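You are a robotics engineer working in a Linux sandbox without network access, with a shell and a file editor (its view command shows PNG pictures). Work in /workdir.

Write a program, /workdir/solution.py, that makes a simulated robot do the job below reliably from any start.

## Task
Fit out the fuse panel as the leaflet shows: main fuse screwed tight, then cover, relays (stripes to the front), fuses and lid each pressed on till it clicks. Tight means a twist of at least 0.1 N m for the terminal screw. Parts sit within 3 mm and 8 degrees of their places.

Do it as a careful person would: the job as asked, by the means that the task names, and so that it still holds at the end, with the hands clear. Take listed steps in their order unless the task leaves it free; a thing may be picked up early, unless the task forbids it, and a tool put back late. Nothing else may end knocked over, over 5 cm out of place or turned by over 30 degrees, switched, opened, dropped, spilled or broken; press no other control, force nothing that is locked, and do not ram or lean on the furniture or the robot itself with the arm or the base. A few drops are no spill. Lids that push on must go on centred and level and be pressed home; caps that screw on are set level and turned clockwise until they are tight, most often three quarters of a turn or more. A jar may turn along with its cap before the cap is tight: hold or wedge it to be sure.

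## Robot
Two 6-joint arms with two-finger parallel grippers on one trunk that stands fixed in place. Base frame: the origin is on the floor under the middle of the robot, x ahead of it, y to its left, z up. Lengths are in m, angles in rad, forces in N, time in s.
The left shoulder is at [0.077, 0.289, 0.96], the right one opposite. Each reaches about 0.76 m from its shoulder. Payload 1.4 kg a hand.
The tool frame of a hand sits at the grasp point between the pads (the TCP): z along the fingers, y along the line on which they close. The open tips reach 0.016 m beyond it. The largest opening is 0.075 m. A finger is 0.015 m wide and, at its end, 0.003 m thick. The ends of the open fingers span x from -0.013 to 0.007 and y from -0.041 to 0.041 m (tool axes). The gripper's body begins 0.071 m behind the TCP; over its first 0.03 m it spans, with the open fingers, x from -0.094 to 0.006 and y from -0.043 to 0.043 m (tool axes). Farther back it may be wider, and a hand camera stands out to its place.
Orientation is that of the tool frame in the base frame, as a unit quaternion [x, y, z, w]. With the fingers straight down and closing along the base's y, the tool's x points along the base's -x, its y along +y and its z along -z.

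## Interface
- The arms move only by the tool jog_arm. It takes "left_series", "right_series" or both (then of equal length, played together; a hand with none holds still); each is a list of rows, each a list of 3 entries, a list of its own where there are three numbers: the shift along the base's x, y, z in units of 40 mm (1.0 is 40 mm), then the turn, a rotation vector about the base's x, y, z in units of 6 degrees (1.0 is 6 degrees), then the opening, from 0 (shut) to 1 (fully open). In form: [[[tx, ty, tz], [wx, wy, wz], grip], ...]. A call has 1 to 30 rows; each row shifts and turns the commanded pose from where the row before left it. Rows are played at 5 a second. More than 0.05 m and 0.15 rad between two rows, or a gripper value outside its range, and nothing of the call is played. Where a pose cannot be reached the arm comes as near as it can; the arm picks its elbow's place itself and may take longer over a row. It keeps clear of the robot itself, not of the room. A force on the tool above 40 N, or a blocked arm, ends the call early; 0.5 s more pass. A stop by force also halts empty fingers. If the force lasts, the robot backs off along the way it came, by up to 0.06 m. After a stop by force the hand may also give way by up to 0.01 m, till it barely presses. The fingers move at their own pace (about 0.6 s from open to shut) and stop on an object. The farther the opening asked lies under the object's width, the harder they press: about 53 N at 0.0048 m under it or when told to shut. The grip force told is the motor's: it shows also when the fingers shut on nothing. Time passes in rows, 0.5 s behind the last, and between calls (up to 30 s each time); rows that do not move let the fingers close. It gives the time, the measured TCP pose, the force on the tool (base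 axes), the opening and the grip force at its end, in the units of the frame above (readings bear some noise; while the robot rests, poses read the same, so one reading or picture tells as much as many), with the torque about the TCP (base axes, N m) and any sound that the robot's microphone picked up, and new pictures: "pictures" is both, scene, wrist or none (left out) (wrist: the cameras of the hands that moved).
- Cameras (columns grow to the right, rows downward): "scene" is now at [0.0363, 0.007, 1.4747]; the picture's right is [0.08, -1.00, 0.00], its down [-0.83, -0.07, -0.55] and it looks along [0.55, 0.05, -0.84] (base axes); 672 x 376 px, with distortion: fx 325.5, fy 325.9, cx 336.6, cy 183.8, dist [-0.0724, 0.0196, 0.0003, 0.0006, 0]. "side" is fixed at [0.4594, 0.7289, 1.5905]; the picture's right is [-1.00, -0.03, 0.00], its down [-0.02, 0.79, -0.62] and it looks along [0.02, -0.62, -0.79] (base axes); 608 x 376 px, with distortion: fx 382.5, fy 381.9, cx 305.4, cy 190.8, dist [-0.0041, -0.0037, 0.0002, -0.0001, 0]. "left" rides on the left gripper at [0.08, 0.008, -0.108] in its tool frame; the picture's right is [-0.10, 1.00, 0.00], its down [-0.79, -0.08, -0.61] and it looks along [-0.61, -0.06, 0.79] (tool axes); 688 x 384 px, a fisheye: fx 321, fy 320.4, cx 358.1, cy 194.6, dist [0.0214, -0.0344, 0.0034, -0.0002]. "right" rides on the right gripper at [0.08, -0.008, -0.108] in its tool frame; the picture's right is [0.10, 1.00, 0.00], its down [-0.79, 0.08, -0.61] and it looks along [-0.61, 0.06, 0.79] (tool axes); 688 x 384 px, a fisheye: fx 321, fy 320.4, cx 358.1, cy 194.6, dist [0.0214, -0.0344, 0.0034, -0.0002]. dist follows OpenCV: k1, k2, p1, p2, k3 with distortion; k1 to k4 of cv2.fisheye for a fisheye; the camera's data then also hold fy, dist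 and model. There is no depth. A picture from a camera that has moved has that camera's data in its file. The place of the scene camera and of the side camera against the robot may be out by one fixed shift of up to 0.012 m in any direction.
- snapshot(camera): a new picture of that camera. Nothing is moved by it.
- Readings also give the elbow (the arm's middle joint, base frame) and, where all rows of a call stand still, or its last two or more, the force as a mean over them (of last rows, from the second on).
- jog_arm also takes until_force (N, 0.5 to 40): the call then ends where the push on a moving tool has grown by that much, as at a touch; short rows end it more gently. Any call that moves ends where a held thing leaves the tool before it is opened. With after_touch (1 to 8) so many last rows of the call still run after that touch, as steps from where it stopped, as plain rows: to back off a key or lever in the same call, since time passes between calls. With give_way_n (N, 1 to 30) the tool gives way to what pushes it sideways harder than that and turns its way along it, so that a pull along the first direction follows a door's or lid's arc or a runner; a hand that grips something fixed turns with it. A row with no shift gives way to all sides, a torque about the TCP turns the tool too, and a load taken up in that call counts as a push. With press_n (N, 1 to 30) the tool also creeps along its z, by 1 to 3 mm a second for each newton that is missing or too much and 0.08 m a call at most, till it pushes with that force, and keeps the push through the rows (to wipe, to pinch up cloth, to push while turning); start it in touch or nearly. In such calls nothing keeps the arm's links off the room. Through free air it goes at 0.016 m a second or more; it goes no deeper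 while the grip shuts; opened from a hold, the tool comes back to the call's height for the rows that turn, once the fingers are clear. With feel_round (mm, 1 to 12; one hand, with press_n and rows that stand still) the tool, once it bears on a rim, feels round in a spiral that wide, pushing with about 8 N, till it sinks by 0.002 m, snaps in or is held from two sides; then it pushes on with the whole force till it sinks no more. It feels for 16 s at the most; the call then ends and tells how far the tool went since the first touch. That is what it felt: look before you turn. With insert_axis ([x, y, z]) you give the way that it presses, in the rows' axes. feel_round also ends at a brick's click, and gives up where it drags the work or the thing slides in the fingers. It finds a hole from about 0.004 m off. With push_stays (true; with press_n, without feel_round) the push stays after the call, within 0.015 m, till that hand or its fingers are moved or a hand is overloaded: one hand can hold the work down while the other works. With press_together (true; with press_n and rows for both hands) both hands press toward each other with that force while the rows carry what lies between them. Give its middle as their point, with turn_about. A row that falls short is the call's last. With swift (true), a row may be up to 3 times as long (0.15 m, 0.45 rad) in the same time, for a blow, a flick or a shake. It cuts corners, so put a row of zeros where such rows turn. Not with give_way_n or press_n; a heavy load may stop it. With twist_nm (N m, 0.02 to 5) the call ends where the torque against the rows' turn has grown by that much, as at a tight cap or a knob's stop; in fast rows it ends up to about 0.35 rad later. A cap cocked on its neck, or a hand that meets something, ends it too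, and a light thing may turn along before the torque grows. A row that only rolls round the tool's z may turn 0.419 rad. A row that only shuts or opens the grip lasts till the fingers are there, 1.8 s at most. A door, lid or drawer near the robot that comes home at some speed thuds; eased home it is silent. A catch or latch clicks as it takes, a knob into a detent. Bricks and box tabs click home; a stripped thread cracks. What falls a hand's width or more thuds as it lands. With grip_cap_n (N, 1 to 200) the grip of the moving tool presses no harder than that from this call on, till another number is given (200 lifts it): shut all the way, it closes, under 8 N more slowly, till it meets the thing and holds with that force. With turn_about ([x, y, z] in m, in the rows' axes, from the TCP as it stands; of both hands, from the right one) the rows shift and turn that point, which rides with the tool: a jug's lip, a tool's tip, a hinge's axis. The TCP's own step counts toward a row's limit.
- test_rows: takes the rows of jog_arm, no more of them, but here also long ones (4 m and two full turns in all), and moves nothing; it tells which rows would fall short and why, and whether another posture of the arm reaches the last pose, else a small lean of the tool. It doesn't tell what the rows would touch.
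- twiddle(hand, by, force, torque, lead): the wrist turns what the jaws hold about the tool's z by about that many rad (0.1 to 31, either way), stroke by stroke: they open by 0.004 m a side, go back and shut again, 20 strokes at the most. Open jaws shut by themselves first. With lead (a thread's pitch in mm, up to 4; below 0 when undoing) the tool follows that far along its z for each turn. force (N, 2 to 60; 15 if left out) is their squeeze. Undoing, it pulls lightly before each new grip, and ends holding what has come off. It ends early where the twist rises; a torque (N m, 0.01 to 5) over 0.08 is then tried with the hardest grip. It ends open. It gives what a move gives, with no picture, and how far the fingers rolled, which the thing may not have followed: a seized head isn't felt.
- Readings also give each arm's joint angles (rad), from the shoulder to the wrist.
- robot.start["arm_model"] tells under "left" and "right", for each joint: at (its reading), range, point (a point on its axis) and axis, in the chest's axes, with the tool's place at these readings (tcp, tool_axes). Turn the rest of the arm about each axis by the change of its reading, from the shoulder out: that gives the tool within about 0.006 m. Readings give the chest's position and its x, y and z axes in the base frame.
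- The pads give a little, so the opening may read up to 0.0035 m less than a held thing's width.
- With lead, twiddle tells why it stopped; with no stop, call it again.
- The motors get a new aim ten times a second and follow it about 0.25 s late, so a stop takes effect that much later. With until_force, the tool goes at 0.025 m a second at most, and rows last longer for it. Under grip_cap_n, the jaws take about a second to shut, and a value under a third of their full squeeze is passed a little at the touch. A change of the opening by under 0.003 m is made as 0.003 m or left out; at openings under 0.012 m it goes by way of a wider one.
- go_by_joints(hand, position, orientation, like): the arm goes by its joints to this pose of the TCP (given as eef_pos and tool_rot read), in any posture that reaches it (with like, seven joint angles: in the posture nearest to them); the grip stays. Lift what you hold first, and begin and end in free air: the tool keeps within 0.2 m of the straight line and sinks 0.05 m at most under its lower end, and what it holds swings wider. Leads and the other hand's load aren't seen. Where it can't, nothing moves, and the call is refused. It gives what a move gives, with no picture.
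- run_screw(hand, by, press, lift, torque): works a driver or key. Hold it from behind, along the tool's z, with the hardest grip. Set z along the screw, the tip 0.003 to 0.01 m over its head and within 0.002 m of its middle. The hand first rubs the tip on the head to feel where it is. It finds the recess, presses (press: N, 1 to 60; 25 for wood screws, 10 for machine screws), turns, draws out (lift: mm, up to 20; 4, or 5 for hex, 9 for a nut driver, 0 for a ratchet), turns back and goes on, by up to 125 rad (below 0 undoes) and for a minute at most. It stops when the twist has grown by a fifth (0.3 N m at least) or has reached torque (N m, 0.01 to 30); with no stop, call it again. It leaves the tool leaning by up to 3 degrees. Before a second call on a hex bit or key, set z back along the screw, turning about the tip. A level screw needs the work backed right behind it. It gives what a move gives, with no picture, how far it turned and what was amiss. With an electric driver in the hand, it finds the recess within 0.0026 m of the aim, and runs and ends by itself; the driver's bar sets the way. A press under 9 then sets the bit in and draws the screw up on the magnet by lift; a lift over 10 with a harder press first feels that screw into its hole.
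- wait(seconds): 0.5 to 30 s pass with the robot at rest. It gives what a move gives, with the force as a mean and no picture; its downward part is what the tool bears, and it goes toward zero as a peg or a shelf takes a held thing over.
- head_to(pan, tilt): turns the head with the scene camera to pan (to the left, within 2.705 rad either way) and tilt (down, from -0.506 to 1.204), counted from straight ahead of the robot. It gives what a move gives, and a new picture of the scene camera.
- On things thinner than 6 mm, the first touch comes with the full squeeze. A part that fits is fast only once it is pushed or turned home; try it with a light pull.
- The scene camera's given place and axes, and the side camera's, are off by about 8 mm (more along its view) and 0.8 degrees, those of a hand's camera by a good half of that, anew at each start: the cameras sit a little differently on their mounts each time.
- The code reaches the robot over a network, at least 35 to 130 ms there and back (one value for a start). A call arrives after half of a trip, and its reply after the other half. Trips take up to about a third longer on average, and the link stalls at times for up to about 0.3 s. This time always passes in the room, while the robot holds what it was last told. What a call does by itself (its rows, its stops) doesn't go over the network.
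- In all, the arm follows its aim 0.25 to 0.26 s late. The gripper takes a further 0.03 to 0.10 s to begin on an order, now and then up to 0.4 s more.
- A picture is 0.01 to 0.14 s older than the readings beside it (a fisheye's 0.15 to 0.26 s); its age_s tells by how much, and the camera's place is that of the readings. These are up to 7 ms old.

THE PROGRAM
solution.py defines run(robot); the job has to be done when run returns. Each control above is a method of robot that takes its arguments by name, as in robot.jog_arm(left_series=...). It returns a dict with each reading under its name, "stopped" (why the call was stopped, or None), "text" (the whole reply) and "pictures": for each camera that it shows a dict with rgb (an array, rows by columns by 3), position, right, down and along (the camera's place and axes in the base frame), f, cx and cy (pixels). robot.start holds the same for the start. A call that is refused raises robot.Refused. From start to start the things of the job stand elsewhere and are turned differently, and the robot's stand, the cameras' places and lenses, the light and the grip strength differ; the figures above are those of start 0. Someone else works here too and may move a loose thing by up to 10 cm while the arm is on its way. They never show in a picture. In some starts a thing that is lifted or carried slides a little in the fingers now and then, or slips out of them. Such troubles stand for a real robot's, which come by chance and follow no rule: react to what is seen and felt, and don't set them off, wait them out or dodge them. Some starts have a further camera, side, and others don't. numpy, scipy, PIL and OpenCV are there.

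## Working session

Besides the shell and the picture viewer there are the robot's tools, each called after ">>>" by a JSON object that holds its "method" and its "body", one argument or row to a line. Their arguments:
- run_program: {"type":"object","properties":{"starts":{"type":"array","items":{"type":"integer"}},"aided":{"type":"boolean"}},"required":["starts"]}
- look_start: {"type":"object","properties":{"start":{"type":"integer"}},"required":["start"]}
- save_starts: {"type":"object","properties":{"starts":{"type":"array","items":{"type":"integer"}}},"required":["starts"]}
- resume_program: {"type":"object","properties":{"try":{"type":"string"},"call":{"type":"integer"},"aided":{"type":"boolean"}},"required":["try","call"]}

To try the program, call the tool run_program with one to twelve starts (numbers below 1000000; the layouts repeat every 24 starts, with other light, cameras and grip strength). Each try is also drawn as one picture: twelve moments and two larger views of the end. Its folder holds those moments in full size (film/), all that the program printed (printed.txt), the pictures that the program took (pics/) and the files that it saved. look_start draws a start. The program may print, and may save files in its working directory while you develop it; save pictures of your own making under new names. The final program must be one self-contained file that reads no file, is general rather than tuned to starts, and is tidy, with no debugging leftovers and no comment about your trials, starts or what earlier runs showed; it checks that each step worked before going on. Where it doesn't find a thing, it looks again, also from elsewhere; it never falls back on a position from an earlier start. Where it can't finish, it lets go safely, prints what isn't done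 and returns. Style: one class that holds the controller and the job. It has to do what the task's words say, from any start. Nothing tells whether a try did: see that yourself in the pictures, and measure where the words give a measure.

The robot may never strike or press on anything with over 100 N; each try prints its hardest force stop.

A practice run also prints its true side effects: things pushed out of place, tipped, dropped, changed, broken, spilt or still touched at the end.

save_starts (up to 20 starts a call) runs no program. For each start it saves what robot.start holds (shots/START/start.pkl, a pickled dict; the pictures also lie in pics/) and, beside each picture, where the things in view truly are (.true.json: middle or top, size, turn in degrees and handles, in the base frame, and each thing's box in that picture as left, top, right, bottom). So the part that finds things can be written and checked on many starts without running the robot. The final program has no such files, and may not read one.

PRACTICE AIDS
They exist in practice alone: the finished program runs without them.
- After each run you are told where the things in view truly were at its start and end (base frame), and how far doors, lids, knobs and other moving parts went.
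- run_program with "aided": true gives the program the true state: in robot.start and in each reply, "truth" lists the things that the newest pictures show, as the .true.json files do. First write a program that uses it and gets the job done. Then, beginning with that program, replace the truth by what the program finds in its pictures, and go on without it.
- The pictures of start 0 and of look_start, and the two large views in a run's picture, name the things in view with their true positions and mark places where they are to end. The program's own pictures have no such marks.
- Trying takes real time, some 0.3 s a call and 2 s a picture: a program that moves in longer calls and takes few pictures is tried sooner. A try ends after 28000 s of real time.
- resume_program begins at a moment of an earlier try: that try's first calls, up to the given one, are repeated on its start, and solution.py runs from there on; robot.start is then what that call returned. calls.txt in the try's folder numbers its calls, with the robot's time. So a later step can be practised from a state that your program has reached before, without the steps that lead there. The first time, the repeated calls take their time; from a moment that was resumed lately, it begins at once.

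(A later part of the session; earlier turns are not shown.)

View /workdir/tmp/a.png

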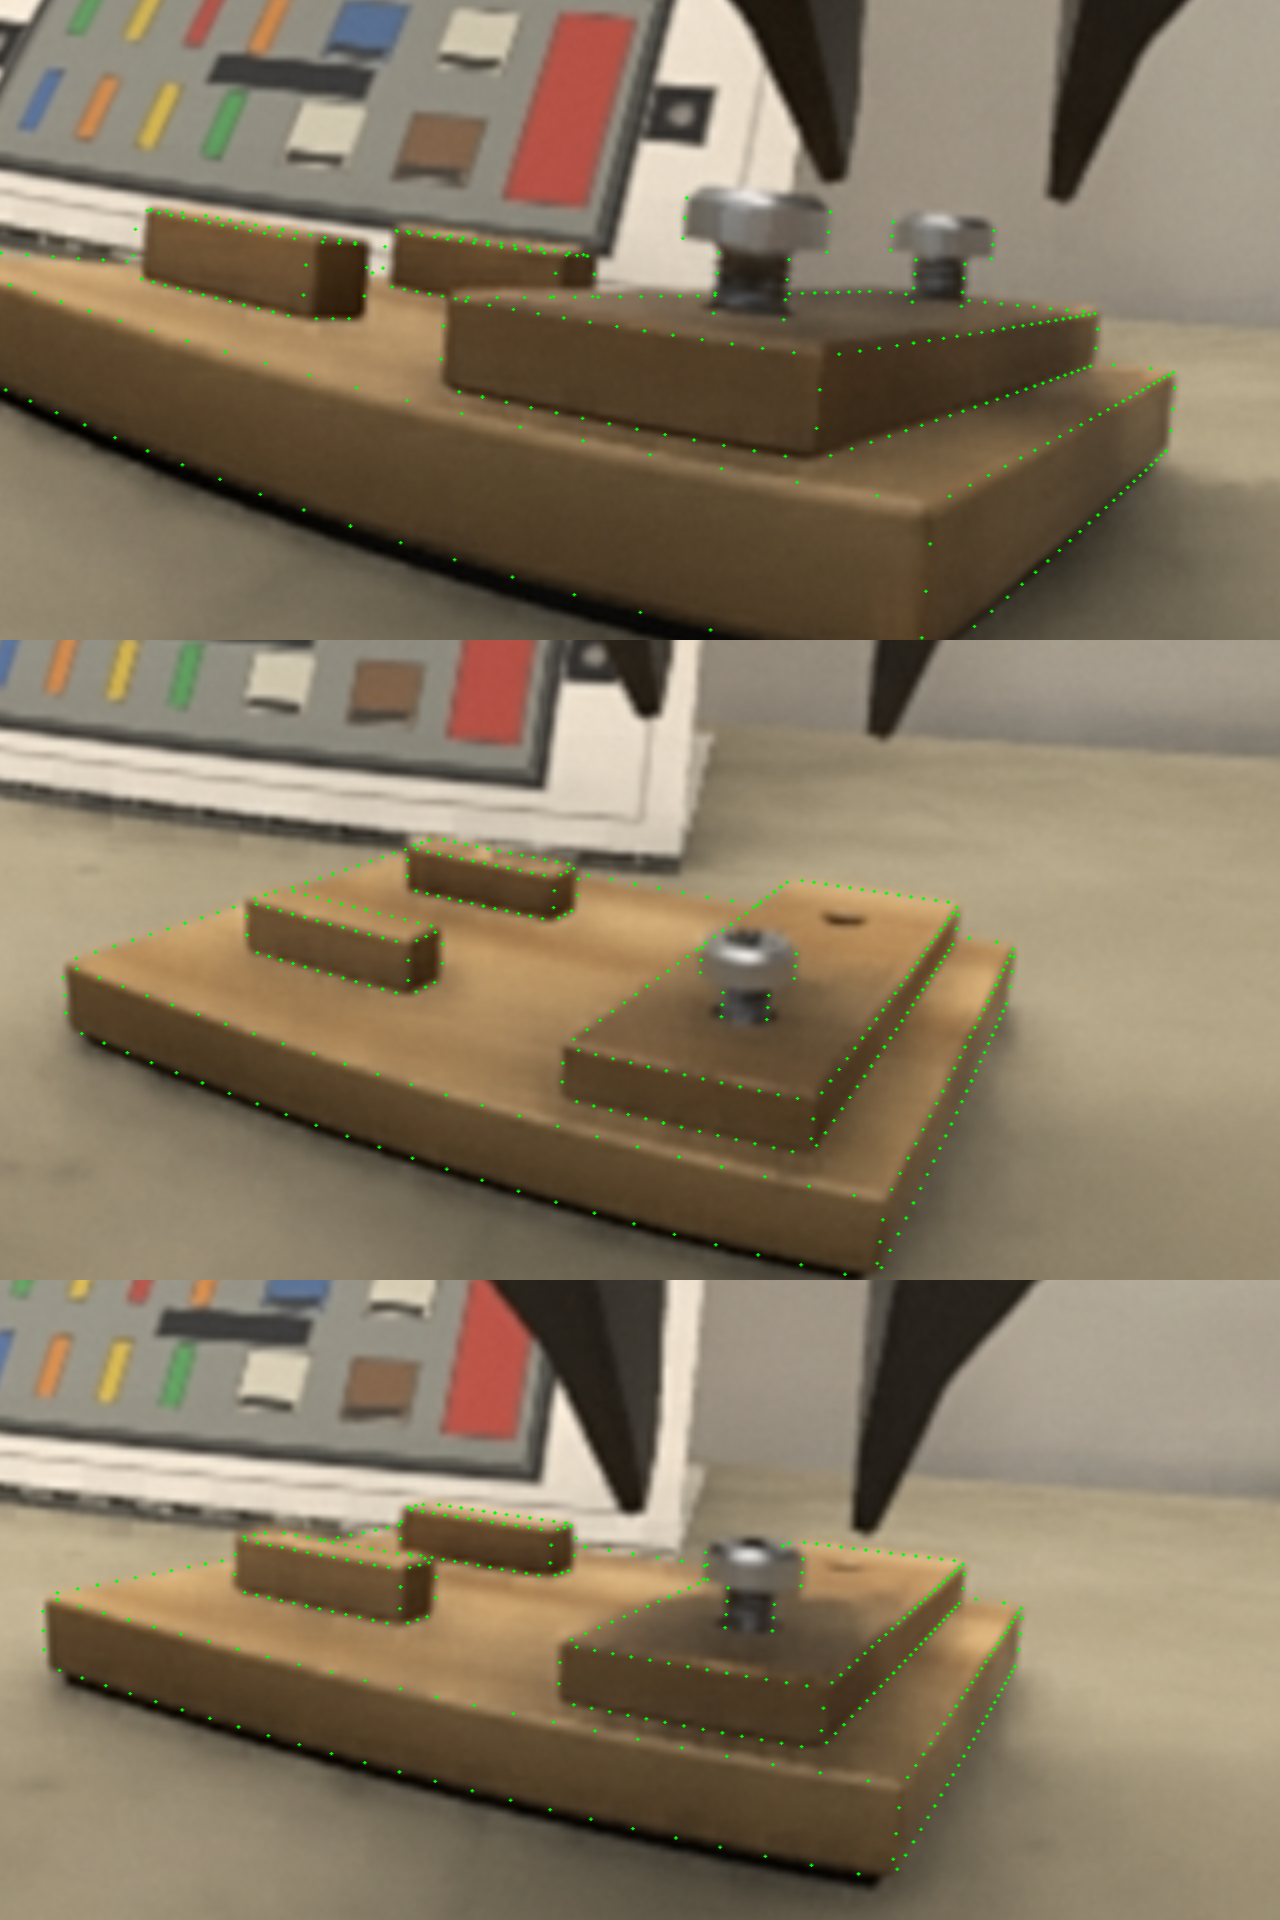

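```bash
cd /workdir; wc -l dev/*.py; cat dev/core.py
```

```text
    52 dev/arm.py
   531 dev/core.py
   311 dev/ctl.py
    42 dev/est.py
    64 dev/hook.py
     5 dev/io_.py
   710 dev/job.py
    70 dev/kin.py
    26 dev/main_dev.py
    57 dev/measure.py
    91 dev/models.py
    14 dev/probe_replay.py
    33 dev/viz.py
  2006 total
import contextlib
import itertools
from functools import partial
from types import SimpleNamespace

import cv2
import numpy as np
from scipy.optimize import linear_sum_assignment
from scipy.spatial import ConvexHull
from scipy.spatial.transform import Rotation

MM = 1e-3
DEG = np.pi / 180
TABLE = 0.740
SIDE = {"right": 1, "left": -1}


# ---------------------------------------------------------------- rigid motions
def turn(vector):
    return cv2.Rodrigues(np.asarray(vector, float))[0]


def frame(position=(0, 0, 0), rotation=None):
    pose = np.eye(4)
    pose[:3, 3] = position
    if rotation is not None:
        pose[:3, :3] = rotation
    return pose


def flat(x=0.0, y=0.0, z=0.0, yaw=0.0):
    return frame((x, y, z), turn((0, 0, yaw)))


def inverse(pose):
    return frame(-pose[:3, :3].T @ pose[:3, 3], pose[:3, :3].T)


def carry(pose, points):
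    return np.asarray(points, float) @ pose[:3, :3].T + pose[:3, 3]


def yaw_of(pose):
    return np.arctan2(pose[1, 0] - pose[0, 1], pose[0, 0] + pose[1, 1])


def wrap(angle, period=2 * np.pi):
    return (angle + period / 2) % period - period / 2


def nudged(pose, step):
    """The pose shifted by step[:3] and turned about its own origin by step[3:], in base axes."""
    return frame(pose[:3, 3] + step[:3], turn(step[3:]) @ pose[:3, :3])


def gap(start, end):
    """The step that nudges start into end."""
    rotation = Rotation.from_matrix(end[:3, :3] @ start[:3, :3].T).as_rotvec()
    return np.r_[end[:3, 3] - start[:3, 3], rotation]


def lever(origin, point):
    """Turns a nudge about origin into the same motion as a nudge about point."""
    matrix = np.eye(6)
    matrix[:3, 3:] = np.cross(np.eye(3), point - origin).T
    return matrix


def spread(shift, angle, axes=np.eye(3)):
    """The covariance of a nudge, from its sizes in mm and degrees along the given axes."""
    both = np.kron(np.eye(2), axes)
    return both @ np.diag(np.r_[np.ones(3) * shift * MM, np.ones(3) * angle * DEG] ** 2) @ both.T


def raised(pose, height):
    return flat(z=height) @ pose


def leaning(position, yaw=0.0, tilt=0.0):
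    """A tool pose with a level closing line whose fingers lean by tilt toward the heading yaw."""
    return frame(position, turn((0, 0, yaw)) @ turn((0, np.pi - tilt, 0)))


# ---------------------------------------------------------------- the arm
UPPER_ARM, FOREARM, FOREARM_BEND, LEAST_BEND, WRIST = 0.264, 0.25224, 0.2402, 0.27, 0.0739
SHOULDER_OUT, TCP_IN_WRIST = 0.02, np.array([0.0442, 0.0, 0.1664])
JOINT_LOW = np.array([-2.5, -1.5, 0.42, -1.45, 0.1, -2.0])
JOINT_HIGH = np.array([2.9, 2.0, 3.0, 1.45, 3.04, 2.0])
STIFFNESS = np.array([300.0, 330.0, 300.0, 22.0, 18.0, 18.0])


def arm_base(hand):
    return np.array([0.06, -0.3 * SIDE[hand], 0.96])


def arm_chain(hand, q):
    """The tool pose, and a point and the axis of each of the six joints."""
    side = SIDE[hand]
    swing = turn((0, 0, side * q[0]))
    pitches = np.array([q[1], q[1] + q[2] - FOREARM_BEND, q[1] + q[2] + q[3]])
    links = np.c_[np.sin(pitches), np.zeros(3), np.cos(pitches)] * [[UPPER_ARM], [FOREARM], [WRIST]]
    points = np.cumsum(np.vstack([(0, 0, 0), (SHOULDER_OUT, 0, 0), links, (0, 0, 0)]), axis=0)
    points = points @ swing.T + arm_base(hand)
    wrist = swing @ turn((0, pitches[2], 0))
    tool = wrist @ turn((side * (q[4] - np.pi / 2), 0, 0)) @ turn((0, 0, side * q[5]))
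    axes = np.array([(0, 0, side), *[swing[:, 1]] * 3, side * wrist[:, 0], side * tool[:, 2]])
    return frame(points[5] + tool @ TCP_IN_WRIST, tool), points, axes


def arm_joints(hand, pose):
    """The joint angles for a tool pose. Beyond the arm's reach the elbow's angle falls under its limit."""
    side = SIDE[hand]
    wrist = pose[:3, 3] - pose[:3, :3] @ TCP_IN_WRIST - arm_base(hand)
    swing = np.arctan2(wrist[1], wrist[0])
    tool = turn((0, 0, -swing)) @ pose[:3, :3]
    pitch = np.arctan2(tool[0, 2], tool[2, 2]) % (2 * np.pi)
    out = np.hypot(wrist[0], wrist[1]) - SHOULDER_OUT - WRIST * np.sin(pitch)
    up = wrist[2] - WRIST * np.cos(pitch)
    cosine = (out ** 2 + up ** 2 - UPPER_ARM ** 2 - FOREARM ** 2) / (2 * UPPER_ARM * FOREARM)
    bend = np.arccos(np.clip(cosine, -1, 1)) - max(cosine - 1, 0)
    shoulder = np.arctan2(out, up) - np.arctan2(FOREARM * np.sin(bend), UPPER_ARM + FOREARM * np.cos(bend))
    elbow = bend + FOREARM_BEND
    return np.array([side * swing, shoulder, elbow, pitch - shoulder - elbow,
                     np.pi / 2 - side * np.arcsin(np.clip(tool[1, 2], -1, 1)),
                     side * np.arctan2(tool[1, 0], tool[1, 1])])


def joint_margin(hand, pose):
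    """How far, in rad, the joint that is nearest to its limit is from it; each 5 mm of reach to spare count as 0.1 rad."""
    q = arm_joints(hand, pose)
    bend = q[2] - FOREARM_BEND
    spare = UPPER_ARM * FOREARM / (UPPER_ARM + FOREARM) * (np.cos(LEAST_BEND) - np.cos(max(bend, 0)) + min(bend, 0))
    return min((q - JOINT_LOW).min(), (JOINT_HIGH - q).min(), 20 * spare)


def pushing(hand, read, point, force):
    """The aim at which the soft arm, held at the pose read, pushes on point (in the tool's axes) with force."""
    q = arm_joints(hand, read)
    pose, points, axes = arm_chain(hand, q)
    torques = (axes * np.cross(carry(pose, point) - points, force)).sum(1)
    return arm_chain(hand, q + torques / STIFFNESS)[0] @ inverse(pose) @ read


def gravity_torques(pose, points, axes):
    centres = np.array([(points[1] + points[2]) / 2, (points[2] + points[3]) / 2, (points[3] + points[4]) / 2,
                        points[4], points[5] + 0.07 * pose[:3, 2]])
    masses = np.triu(np.tile([1.4, 1.0, 0.45, 0.4, 0.7], (6, 1)), -1)
    levers = masses @ centres - masses.sum(1)[:, None] * points
    return 9.81 * (levers[:, 0] * axes[:, 1] - levers[:, 1] * axes[:, 0])


# What may be amiss between an arm's readings and its true pose: the shift and turn of its foot,
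# the zero of each joint, and the sag of each joint per N m.
ARM_DOUBT = np.r_[[15 * MM] * 3, 0.3 * DEG, 0.3 * DEG, 1.0 * DEG,
                  np.array([1.0, 1.0, 1.0, 2.5, 2.0, 1.5]) * DEG, 1e-6, 0.001, 0.002, 0.008, 0.02, 1e-6]
ARM_GUESS = np.r_[np.zeros(12), 0, 0.0005, 0.0005, 0.008, 0.02, 0]


def true_tool(hand, read, errors):
    q = arm_joints(hand, read)
    pose, points, axes = arm_chain(hand, q)
    bent = arm_chain(hand, q + errors[6:12] + errors[12:18] * gravity_torques(pose, points, axes))[0]
    foot = frame(arm_base(hand))
    return nudged(foot, errors[:6]) @ inverse(foot) @ bent @ inverse(pose) @ read


# ---------------------------------------------------------------- cameras
def make_view(picture):
    axes = np.array([picture["right"], picture["down"], picture["along"]], float).T
    left, _, right = np.linalg.svd(axes)
    return SimpleNamespace(rgb=picture["rgb"].astype(np.float32), pose=frame(picture["position"], left @ right),
                           focal=np.array([picture["f"], picture["fy"]]), dist=np.array(picture["dist"], float),
                           centre=np.array([picture["cx"], picture["cy"]]), fisheye=picture["model"] == "fisheye",
                           blockers=[])


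def project(view, points):
    local = (points - view.pose[:3, 3]) @ view.pose[:3, :3]
    k = view.dist
    radius = np.hypot(local[..., 0], local[..., 1]) + 1e-12
    if view.fisheye:
        angle = np.minimum(np.arctan2(radius, local[..., 2]), 1.5)
        square = angle ** 2
        scale = angle * (1 + square * (k[0] + square * (k[1] + square * (k[2] + square * k[3])))) / radius
    else:
        tangent = np.minimum(radius / np.maximum(local[..., 2], 1e-6), 2.0)
        square = tangent ** 2
        scale = tangent * (1 + square * (k[0] + square * (k[1] + square * k[4]))) / radius
    return local[..., :2] * scale[..., None] * view.focal + view.centre


def in_picture(view, pixels, border=4):
    size = np.array(view.rgb.shape[1::-1])
    inside = np.all((pixels > border) & (pixels < size - 1 - border), axis=-1)
    if view.fisheye:
        inside &= np.linalg.norm((pixels - view.centre) / view.focal, axis=-1) < 0.98
    return inside


def sample(image, pixels):
    pixels = pixels.astype(np.float32)
    return cv2.remap(image, pixels[..., 0], pixels[..., 1], cv2.INTER_LINEAR, borderMode=cv2.BORDER_REPLICATE)


# ---------------------------------------------------------------- models made of boxes
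def box(x, y, z):
    """Corner to corner, from ranges in mm; a single number is a width about zero."""
    return np.array([(-v / 2, v / 2) if np.isscalar(v) else v for v in (x, y, z)], float).T * MM


def solid(pose, corners):
    """A box as the planes [normal, offset] that bound it."""
    normals = np.vstack([-pose[:3, :3].T, pose[:3, :3].T])
    return np.c_[normals, np.r_[-corners[0], corners[1]] + normals @ pose[:3, 3]]


def hidden(eye, points, solids, slack=0.6 * MM):
    """Which points lie behind one of the convex solids, seen from eye."""
    rays = points - eye
    end = 1 - slack / np.linalg.norm(rays, axis=1)
    covered = np.zeros(len(points), bool)
    for planes in solids:
        speed = rays @ planes[:, :3].T
        when = (planes[:, 3] - planes[:, :3] @ eye) / np.where(np.abs(speed) < 1e-12, 1e-12, speed)
        enter = np.where(speed < 0, when, 0).max(1)
        leave = np.where(speed >= 0, when, np.inf).min(1)
        covered |= (enter < leave) & (enter < end)
    return covered


def line_marks(start, end, inward=(0, 0, 0), step=2 * MM, trim=0.8 * MM):
    """Rows of [point, tangent, direction to the darker side or zeros] along an edge."""
    length = np.linalg.norm(end - start)
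    tangent = (end - start) / length
    count = int(np.clip((length - 2 * trim) / step, 1, 24))
    along = trim + (np.arange(count) + 0.5) / count * (length - 2 * trim)
    return np.c_[start + along[:, None] * tangent, np.tile(np.r_[tangent, inward], (count, 1))]


def box_marks(corners, foot=True):
    marks = []
    for axis in range(3):
        for first in (0, 1):
            for second in (0, 1):
                start = corners[0].copy()
                start[(axis + 1) % 3] = corners[first, (axis + 1) % 3]
                start[(axis + 2) % 3] = corners[second, (axis + 2) % 3]
                end = start.copy()
                end[axis] = corners[1, axis]
                if foot or end[2] > corners[0, 2]:
                    marks.append(line_marks(start, end))
    return np.vstack(marks)


def patch_marks(corners, dark=1):
    """The rim of a level rectangle that is darker (or, with -1, lighter) than what is round it."""
    (x0, y0, _), (x1, y1, z) = corners
    rim = np.array([(x0, y0, z), (x1, y0, z), (x1, y1, z), (x0, y1, z)])
    inward = dark * np.array([(0, 1, 0), (-1, 0, 0), (0, -1, 0), (1, 0, 0)])
    return np.vstack([line_marks(rim[i], rim[(i + 1) % 4], inward[i], trim=0.5 * MM) for i in range(4)])


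def ring_marks(x, y, z, radius, dark=1, count=12):
    angles = np.arange(count) * 2 * np.pi / count
    out = np.c_[np.cos(angles), np.sin(angles), np.zeros(count)]
    return np.c_[(np.array([x, y, z]) + radius * out) * MM, np.cross((0, 0, 1), out), -dark * out]


def painted(colour, corners, counts=(4, 2, 2), weight=1.0, inset=1.2 * MM):
    """Spots (colour, point, weight) spread through a box."""
    inset = np.minimum(inset, (corners[1] - corners[0]) / 2)
    lines = [np.linspace(high, low, n) for low, high, n in zip(corners[0] + inset, corners[1] - inset, counts)]
    points = np.stack(np.meshgrid(*lines), axis=-1).reshape(-1, 3)
    return [(colour, point, weight / len(points)) for point in points]


ROUND = 90


def round_marks(profile, power):
    """Marks all over a body whose section is a rounded square; profile holds rows of height and width in mm."""
    heights = np.arange(profile[0][0], profile[-1][0], 1.5)
    angles = np.arange(ROUND) * 2 * np.pi / ROUND
    section = np.c_[np.cos(angles), np.sin(angles)]
    section /= np.linalg.norm(section, power, axis=1)[:, None]
    across = np.interp(heights, *np.transpose(profile))[:, None, None] / 2 * section
    points = np.dstack([across, np.repeat(heights[:, None], len(angles), 1)]) * MM
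    up, around = np.gradient(points, axis=0), np.roll(points, -1, 1) - np.roll(points, 1, 1)
    return np.dstack([points, *(v / np.linalg.norm(v, axis=2)[..., None] for v in (up, np.cross(up, around), around))])


def model(boxes=(), marks=(), plain=(), spots=(), shell=(), contour=np.zeros((0, 9))):
    """Boxes whose edges show, further marks, boxes that only hide things, spots of colour,
    boxes that only fill space, and marks that show only where they lie on the outline."""
    rows = [box_marks(corners) for corners in boxes] + list(marks)
    return SimpleNamespace(marks=np.vstack(rows + [np.zeros((0, 9))]), contour=contour, spots=list(spots),
                           boxes=[(np.eye(4), corners) for corners in (*boxes, *plain)],
                           bulk=[(np.eye(4), corners) for corners in (*boxes, *plain, *shell)])


def joined(*placed):
    """One model from (pose, model) pairs."""
    whole = model(spots=[(colour, carry(pose, point), weight) for pose, part in placed for colour, point, weight in part.spots])
    for pose, part in placed:
        for key in ("marks", "contour"):
            rows = (getattr(part, key).reshape(-1, 3) @ pose[:3, :3].T).reshape(-1, 9) + np.r_[pose[:3, 3], np.zeros(6)]
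            setattr(whole, key, np.vstack([getattr(whole, key), rows]))
        for key in ("boxes", "bulk"):
            getattr(whole, key).extend((pose @ inner, corners) for inner, corners in getattr(part, key))
    return whole


def solids_of(part, pose, shrink=0.0):
    return [solid(pose @ inner, corners + [[shrink], [-shrink]]) for inner, corners in part.boxes]


def visible_marks(view, part, pose, blockers=()):
    rings = part.contour.reshape(-1, ROUND, 9)
    facing = ((rings[..., :3] - carry(inverse(pose), view.pose[:3, 3])) * rings[..., 6:]).sum(2) > 0
    marks = np.vstack([part.marks, rings[facing != np.roll(facing, 1, 1)] * np.repeat([1, 1, 0], 3)])
    points = carry(pose, marks[:, :3])
    shown = in_picture(view, project(view, points))
    solids = solids_of(part, pose, 0.1 * MM) + list(view.blockers) + list(blockers)
    shown[shown] = ~hidden(view.pose[:3, 3], points[shown], solids)
    return marks[shown]


def edge_profiles(view, marks, pose, reach):
    """Across each mark: how plainly it should show, its normal in the picture, and how much like an edge each half pixel is."""
    points = carry(pose, marks[:, :3])
    pixels = project(view, points)
    along = project(view, points + 1e-4 * marks[:, 3:6] @ pose[:3, :3].T) - pixels
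    along /= np.linalg.norm(along, axis=1)[:, None] + 1e-12
    normals = along[:, ::-1] * [1, -1]
    darker = ((project(view, points + MM * marks[:, 6:] @ pose[:3, :3].T) - pixels) * normals).sum(1)
    offsets = np.arange(-2 * reach - 2, 2 * reach + 3) / 2
    line = pixels[:, None] + offsets[:, None] * normals[:, None]
    colours = sum(sample(view.rgb, line + shift * along[:, None]) for shift in (-1.2, 0, 1.2)) / 3
    change = (colours[:, 4:] - colours[:, :-4]) / (0.5 * (colours[:, 4:] + colours[:, :-4]).mean(2)[..., None] + 25)
    strength = np.where(darker[:, None] == 0, np.sqrt((change ** 2).mean(2)),
                        np.maximum(-np.sign(darker)[:, None] * change.mean(2), 0))
    return np.where(darker == 0, 1, np.minimum(darker ** 2, 1)), normals, offsets[2:-2], strength


def pixel_slopes(view, marks, pose, normals):
    """How each mark moves along its normal with each of the six components of a nudge."""
    points = carry(pose, marks[:, :3])
    pixels = project(view, points)
    slopes = np.stack([((project(view, points + 1e-5 * axis) - pixels) * normals).sum(1) / 1e-5
                       for axis in np.eye(3)], axis=1)
    return np.c_[slopes, np.cross(points - pose[:3, 3], slopes)]


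NARROW, WIDE = (5, 4, 3, 2, 2), (12, 9, 6, 4, 3, 2, 2)


def fit_edges(view, part, prior, doubt, blockers=(), start=None, reaches=NARROW):
    """The pose near prior (doubt: its 6 x 6 covariance) at which the model's edges lie on the picture's."""
    pose = prior if start is None else start
    stiffness = np.linalg.inv(doubt)
    result = SimpleNamespace(pose=pose, match=0.0, count=0, information=np.zeros((6, 6)))
    for reach in reaches:
        marks = visible_marks(view, part, pose, blockers)
        if len(marks) < 6:
            return result
        plain, normals, offsets, strength = edge_profiles(view, marks, pose, reach)
        peaks = (strength[:, 1:-1] >= strength[:, :-2]) & (strength[:, 1:-1] > strength[:, 2:])
        liking = peaks * np.sqrt(strength[:, 1:-1]) * np.exp(-0.5 * (offsets[1:-1] / (0.8 * reach)) ** 2)
        best, rows = liking.argmax(1) + 1, np.arange(len(marks))
        before, top, after = (strength[rows, best + k] for k in (-1, 0, 1))
        found = offsets[best] + 0.25 * (before - after) / np.minimum(before - 2 * top + after, -1e-9)
        trust = peaks.any(1) * np.clip((top - 0.03) / 0.12, 0, 1)
        slopes = pixel_slopes(view, marks, pose, normals)
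        step, off_prior = np.zeros(6), gap(pose, prior)
        for width in (reach, reach / 2, reach / 4, reach / 4):
            weights = trust / (1 + ((found - slopes @ step) / width) ** 2) ** 2
            information = slopes.T @ (slopes * weights[:, None])
            step = np.linalg.solve(information + stiffness, slopes.T @ (weights * found) + stiffness @ off_prior)
        pose = nudged(pose, step)
        agree = (trust > 0.15) & (np.abs(found - slopes @ step) < 0.8)
        result = SimpleNamespace(pose=pose, match=agree @ plain / (plain.sum() + 1e-9), count=int(agree.sum()), information=information)
    return result


def merit(fit):
    return fit.count * fit.match


# ---------------------------------------------------------------- finding things by colour
# Hue and its width in degrees, then the ranges of saturation and brightness, all against the table's colour.
COLOURS = {
    "red": (31, 13, 0.35, 9, 0.15, 9), "orange": (57, 11, 0.45, 9, 0.2, 9), "yellow": (80, 12, 0.25, 9, 0.2, 9),
    "green": (148, 35, 0.2, 9, 0.1, 9), "blue": (-102, 20, 0.25, 9, 0.15, 9), "purple": (-52, 28, 0.18, 9, 0.15, 9),
    "brown": (42, 20, 0.09, 0.7, 0.1, 0.85), "wood": (59, 22, 0.08, 0.42, 0.45, 9),
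    "white": (-105, 60, 0.035, 0.22, 0.9, 9), "grey": (-105, 35, 0.07, 0.28, 0.75, 9),
    "slate": (-105, 45, 0.05, 0.3, 0.12, 0.72), "dark": (0, 1e4, -1, 0.45, 0.01, 0.66),
    "tint": (-120, 80, 0.008, 0.075, 0.6, 1.15), "table": (0, 1e4, -1, 0.04, 0.75, 1.35),
}


def table_colour(view):
    grid = np.stack(np.meshgrid(np.arange(0.3, 0.9, 0.01), np.arange(-0.55, 0.55, 0.01), TABLE), axis=-1)[:, :, 0]
    pixels = project(view, grid)
    colours = sample(view.rgb, pixels)[in_picture(view, pixels)] + 1
    green, blue = colours[:, 1] / colours[:, 0], colours[:, 2] / colours[:, 0]
    beige = (colours[:, 0] > 70) & (green > 0.83) & (green < 1.06) & (blue / green > 0.72) & (blue / green < 0.93)
    return np.median(colours[beige], axis=0) if beige.sum() > 20 else np.array([165.0, 152.0, 127.0])


def likeness(view, colour, rgb=None):
    """How well, from 0 to 1, each pixel of the picture (or each of the given colours) has the named colour."""
    ratio = ((view.rgb if rgb is None else rgb) + 2) / table_colour(view).astype(np.float32)
    red, green, blue = np.moveaxis(ratio, -1, 0) / ratio.sum(-1)
    across, up = 1.5 * (red - green), 0.866 * (red + green - 2 * blue)
    hue, width, low, high, dim, bright = COLOURS[colour]
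    strength, light = np.hypot(across, up), ratio.max(-1)
    inside = np.minimum.reduce([(strength - low) / (0.4 * abs(low)), (high - strength) / (0.4 * high),
                                (light - dim) / (0.3 * dim), (bright - light) / (0.3 * bright)])
    return np.clip(inside + 0.5, 0, 1) * np.exp(-(wrap(np.arctan2(up, across) / DEG - hue, 360) / width) ** 4)


def search(view, part, around, span, yaws, cell):
    """The level pose within span of around at which the part's spots meet their colours best, and how well."""
    radius = int(max(np.hypot(*point[:2]) for _, point, _ in part.spots) / cell) + 1
    steps = (np.ones(2) * span / cell).astype(int)
    xs, ys = (around[k, 3] + cell * np.arange(-n - radius, n + radius + 1) for k, n in enumerate(steps))
    spots = [(colour, round(point[2] + around[2, 3], 3), point, weight) for colour, point, weight in part.spots]
    images = {colour: likeness(view, colour).astype(np.float32) for colour in {spot[0] for spot in spots}}
    maps = {}
    for height in {spot[1] for spot in spots}:
        grid = np.stack(np.meshgrid(xs, ys, height, indexing="ij"), axis=-1)[:, :, 0]
        pixels = project(view, grid)
        seen = in_picture(view, pixels) & (sample(view.shade, pixels) < 0.5)
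        for colour in {spot[0] for spot in spots if spot[1] == height}:
            maps[colour, height] = np.where(seen, sample(images[colour], pixels), np.float32(0.3))
    best, pose = -1.0, around
    for yaw in yaws:
        score, rotation = np.zeros(2 * steps + 1, np.float32), turn((0, 0, yaw))
        for colour, height, point, weight in spots:
            i, j = radius + np.round(rotation[:2] @ point / cell).astype(int)
            score += np.float32(weight) * maps[colour, height][i:i + score.shape[0], j:j + score.shape[1]]
        score = cv2.GaussianBlur(score, (0, 0), 0.8)
        if score.max() > best:
            i, j = np.unravel_index(score.argmax(), score.shape)
            best, pose = score.max(), flat(xs[radius + i], ys[radius + j], around[2, 3], yaw)
    return pose, best / sum(spot[3] for spot in spots)


# ---------------------------------------------------------------- the hand
FULL_OPENING = 75 * MM
FINGER_PROFILE = [(16, -6, 2.7), (-11, -33, 7.4), (-45, -67, 21.5), (-60, -82, 25.0)]  # z, far x, thickness


def finger_corners(opening, side, levels):
    return np.array([(x, side * (opening / MM / 2 + y), z) for z, far, thick in levels
                     for x in (6, far) for y in (0, thick)]) * MM


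def finger_model(opening):
    """The outline of the fingers as the hand's camera sees it."""
    marks = []
    for side in (1, -1):
        tip, knee, shoulder, inner, heel, back = (
            np.array([x, side * (opening / MM / 2 + y), z]) * MM for x, y, z in
            ((6, 2.64, 16), (6, 7.35, -10.95), (6, 21.5, -45), (6, 0, 16), (-6, 0, 16), (-46, 1.75, -30)))
        marks += [line_marks(tip, knee, (0, -side, 0), 1.5 * MM, 1.5 * MM),
                  line_marks(knee, shoulder, (0, -side, 0), trim=1.5 * MM),
                  line_marks(heel, back, (0, side, 0), trim=2 * MM),
                  line_marks(inner, heel, (0, side, 0), 1.5 * MM, 1.5 * MM),
                  line_marks(inner, tip, (0, 0, -1), 0.6 * MM, 0.5 * MM)]
    return model(marks=marks)


def hand_hulls(opening):
    """The corners of the convex pieces that make up the fingers and the gripper's body."""
    fingers = [finger_corners(opening, side, FINGER_PROFILE[k:k + 2]) for side in (1, -1) for k in range(3)]
    return fingers + [np.array([(x, y, z) for x in (-94, 10) for y in (-62, 62) for z in (-101, -57)]) * MM]


def hull_solid(points, grown=0.0):
    planes = np.unique(ConvexHull(points).equations.round(6), axis=0)
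    return np.c_[planes[:, :3], grown - planes[:, 3]]


def hand_points(opening):
    """Points all over the fingers, the gripper, the wrist and the camera, and the room that each of them wants."""
    points = []
    for z in (17.3, 15, 12, 9, 6, 2, -3, -11, -22, -34, -45, -60):
        far, thick = (np.interp(-z, [-row[0] for row in FINGER_PROFILE], [row[k] for row in FINGER_PROFILE]) for k in (1, 2))
        points += [(x, side * (opening / MM / 2 + y), z) for side in (1, -1) for x in np.linspace(far, 6, 6)
                   for y in (0, thick)]
    points += [(x, y, z) for x in np.linspace(-94, 10, 5) for y in np.linspace(-62, 62, 6) for z in (-60, -100)]
    points += [(-44 + 46 * np.cos(a), 46 * np.sin(a), z) for a in np.arange(8) * np.pi / 4 for z in (-135, -170, -205)]
    points += [(x, y, z) for x, z in ((102, -122), (94, -111), (86, -100), (68, -112), (88, -134)) for y in (-18, 0, 18)]
    points += [(x, 0, -120) for x in (20, 35, 50, 65)]
    points = np.array(points) * MM
    return points, np.clip((-points[:, 2] - 10 * MM) * 0.08, 0, 7 * MM)


def box_points(part):
    return np.array([carry(inner, point) for inner, corners in part.bulk
                     for _, point, _ in painted(None, corners, np.ceil((corners[1] - corners[0]) / 0.02).astype(int) + 1, inset=0)])


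def distances(points, boxes):
    """How far each point is from the table and the nearest of the (pose, corners) boxes; below zero inside."""
    poses, corners = (np.array(column) for column in zip(*boxes))
    local = np.einsum("bpi,bij->bpj", points - poses[:, None, :3, 3], poses[:, :3, :3])
    outside = np.maximum(corners[:, None, 0] - local, local - corners[:, None, 1])
    away = np.linalg.norm(np.maximum(outside, 0), axis=2) + np.minimum(outside.max(2), 0)
    return np.minimum(away.min(0), points[:, 2] - TABLE)


def straight(start, end, step=0.03, angle=0.12):
    change = gap(start, end)
    count = int(max(np.linalg.norm(change[:3]) / step, np.linalg.norm(change[3:]) / angle)) + 1
    return [nudged(start, change * k / count) for k in range(1, count + 1)]


def within_limits(hand, pose):
    return np.clip(arm_joints(hand, pose), JOINT_LOW + 0.03, JOINT_HIGH - 0.03)


def swept(hand, start, end):
    """The poses, a row apart, on the way along which all joints turn evenly."""
    first, last = within_limits(hand, start), within_limits(hand, end)
    for count in range(1, 200):
        poses = [arm_chain(hand, first + (last - first) * k / count)[0] for k in range(count + 1)]
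        steps = np.array([gap(a, b) for a, b in zip(poses, poses[1:])])
        if np.linalg.norm(steps[:, :3], axis=1).max() < 0.036 and np.linalg.norm(steps[:, 3:], axis=1).max() < 0.125:
            return poses[1:]
```

```bash
cd /workdir; cat dev/models.py
```

```text
from core import *


# ---------------------------------------------------------------- the things of the job (sizes in mm)
PLATE = TABLE + 30 * MM


def panel_model():
    marks = [patch_marks(box((x + dx - 4.1, x + dx + 4.1), (y - 0.9, y + 0.9), 0))
             for y in (112, 81, 50, 19) for x in (24, -24) for dx in (8.2, -8.2)]
    marks += [patch_marks(box((x + dx - a, x + dx + a), (y + dy - b, y + dy + b), 0))
              for y in (-24, -70) for x in (24, -24)
              for dx, dy, a, b in ((7.9, 0, 0.9, 3.3), (-8, 0, 3.3, 0.9), (0, 8.4, 3.3, 0.9), (0, -8.4, 3.3, 0.9))]
    posts = [box(x, (-123.8, -102.1), (0, 14.3)) for x in ((15.9, 36.8), (-36.8, -15.9))]
    for side in (1, -1):
        rim = np.array([(side * x, y, 17.1) for x, y in ((16, -123.8), (36.9, -123.8), (36.9, -102.1), (16, -102.1))]) * MM
        marks += [line_marks(start, end) for start, end in zip(rim, rim[1:])]
    rims = [box(sorted(side * np.array(x)), y, (14.4, 17)) for side in (1, -1) for x, y in
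            (((15.9, 36.8), (-123.8, -121.4)), ((15.9, 36.8), (-104.5, -102.1)), ((34.4, 36.8), (-123.8, -102.1)))]
    spots = painted("grey", box(100, (-98, 132), 0), (4, 9, 1), 2) + painted("dark", box(115, 279, (-9, -9)), (2, 9, 1))
    spots += painted("dark", box(90, 279, (-9, -9)), (4, 2, 1))
    spots += [spot for post in posts for spot in painted("yellow", post, (2, 2, 2), 0.5, 4 * MM)]
    return model([box(117.4, 281.2, (-28.1, -8.4)), *posts], marks + [patch_marks(box(104, 268, 0), -1)],
                 [box(104, 268, (-8.4, 0)), *rims], spots)


def rack_model(length):
    top = box(99.5, length - 10, (12, 25.6))
    return model([box(109.8, length, (2.3, 12)), top],
                 spots=painted("wood", top, (2, 6, 1), 1, 2 * MM) + painted("wood", top, (5, 2, 1), 1, 2 * MM))


def fuse_model(colour):
    return model([box(27.2, 7.6, (0.2, 18.4)), box(28.8, 8.7, (18.4, 21.3))], plain=[box(24.4, 1, (-12.5, 0))],
                 spots=painted(colour, box(27.2, 7.6, (1, 21.8)), (3, 2, 2), 0.5))


def relay_model(colour):
    body = box(27.5, 27.5, (1.3, 25.5))
    return model([body], [patch_marks(box((-11.8, -7.4), 23.2, (26, 26)))], [box(22, 18, (-11, 1.3))],
                 painted(colour, box((-6, 13), 26, (26, 26)), (3, 3, 1)))


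def main_fuse_model():
    body = box(27.8, 18.6, (-3.8, 10.5))
    return model([body, box((13.9, 34), 16.2, (0, 1)), box((-34, -13.9), 16.2, (0, 1))],
                 [ring_marks(x, 0, 1, 3.3, 0) for x in (25.5, -25.5)], spots=painted("purple", body, (4, 3, 2), 2))


def tray_model():
    board = box(91.5, (-82, 29), (2.3, 12))
    rests = [box(x, 28, (12, 20)) for x in ((16.4, 24), (-24, -16.4))]
    return model([board, box(80, (-72.4, -44.3), (12, 18)), *rests],
                 spots=painted("wood", board, (2, 6, 1), 1, 2 * MM) + painted("wood", board, (5, 2, 1), 1, 2 * MM))


def screw_model():
    return model(plain=[box(9, 9, (0, 4.5)), box(5, 5, (-11.5, 0))])


def cover_model():
    body = box(81, 28.8, (0, 29.3))
    return model([body], spots=painted("red", body, (6, 3, 2)))


def lid_model():
    handle = box(12.3, 69.4, (46.3, 63.9))
    spots = painted("slate", box(12.3, 69.4, (60, 60)), (2, 6, 1), 2) + painted("tint", box(0, 110, (60, 60)), (1, 2, 1))
    spots += painted("tint", box(90, 240, (46, 46)), (4, 6, 1)) + painted("table", box(170, 330, (25, 25)), (2, 5, 1))
    return model([handle], [box_marks(box(111, 275, (0, 46.3)))], spots=spots, shell=[box(111, 275, (0, 46.3))])


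def stand_model():
    return model([box(49.3, 49.3, (-1.6, 38.9))], [ring_marks(0, 0, 40, 4.5, count=16)], spots=painted("dark", box(36, 36, (5, 36)), (3, 3, 2)))


def driver_model():
    handle = round_marks(((43, 23), (45.5, 26.5), (48, 26.5), (51.3, 23.4), (55, 23.9), (59, 26.7), (63.8, 30.1), (68.6, 31.2),
                          (74.4, 31.8), (86.5, 32.2), (89, 30.7), (91.8, 24.6), (94.5, 12)), 2.7)
    shaft = round_marks(((1.5, 3.4), (4, 5.9), (40, 5.9)), 2)
    seams = [np.c_[ring[:, :3], ring[:, 9:], np.tile((0, 0, -1), (len(ring), 1))] for ring in (handle[29, ::2], shaft[9, ::5])]
    cores = [box(24, 24, (63, 91)), box(30, 13, (66, 89)), box(13, 30, (66, 89)), box(18, 18, (43, 63)), box(4.1, 4.1, (4, 43))]
    return model(marks=seams, plain=cores, shell=[box(32, 32, (43, 95)), box(2, 2, (0, 4))],
                 contour=np.vstack([*handle, *shaft])[:, :9], spots=painted("red", box(16, 16, (92, 92)), (3, 3, 1), 2))


def leaflet_model():
    sheet = joined((frame(rotation=turn((0, 22 * DEG, 0))), model(plain=[box((0, 60), 440, (0, 340))])))
    sheet.spots = painted("white", box((5, 5), 410, 0), (1, 12, 1)) + painted("table", box((-12, -12), 410, 0), (1, 12, 1))
    sheet.spots += painted("white", box((20, 70), 415, 0), (3, 2, 1), 0.5) + painted("table", box((0, 50), 480, 0), (3, 2, 1), 0.5)
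    return sheet
```

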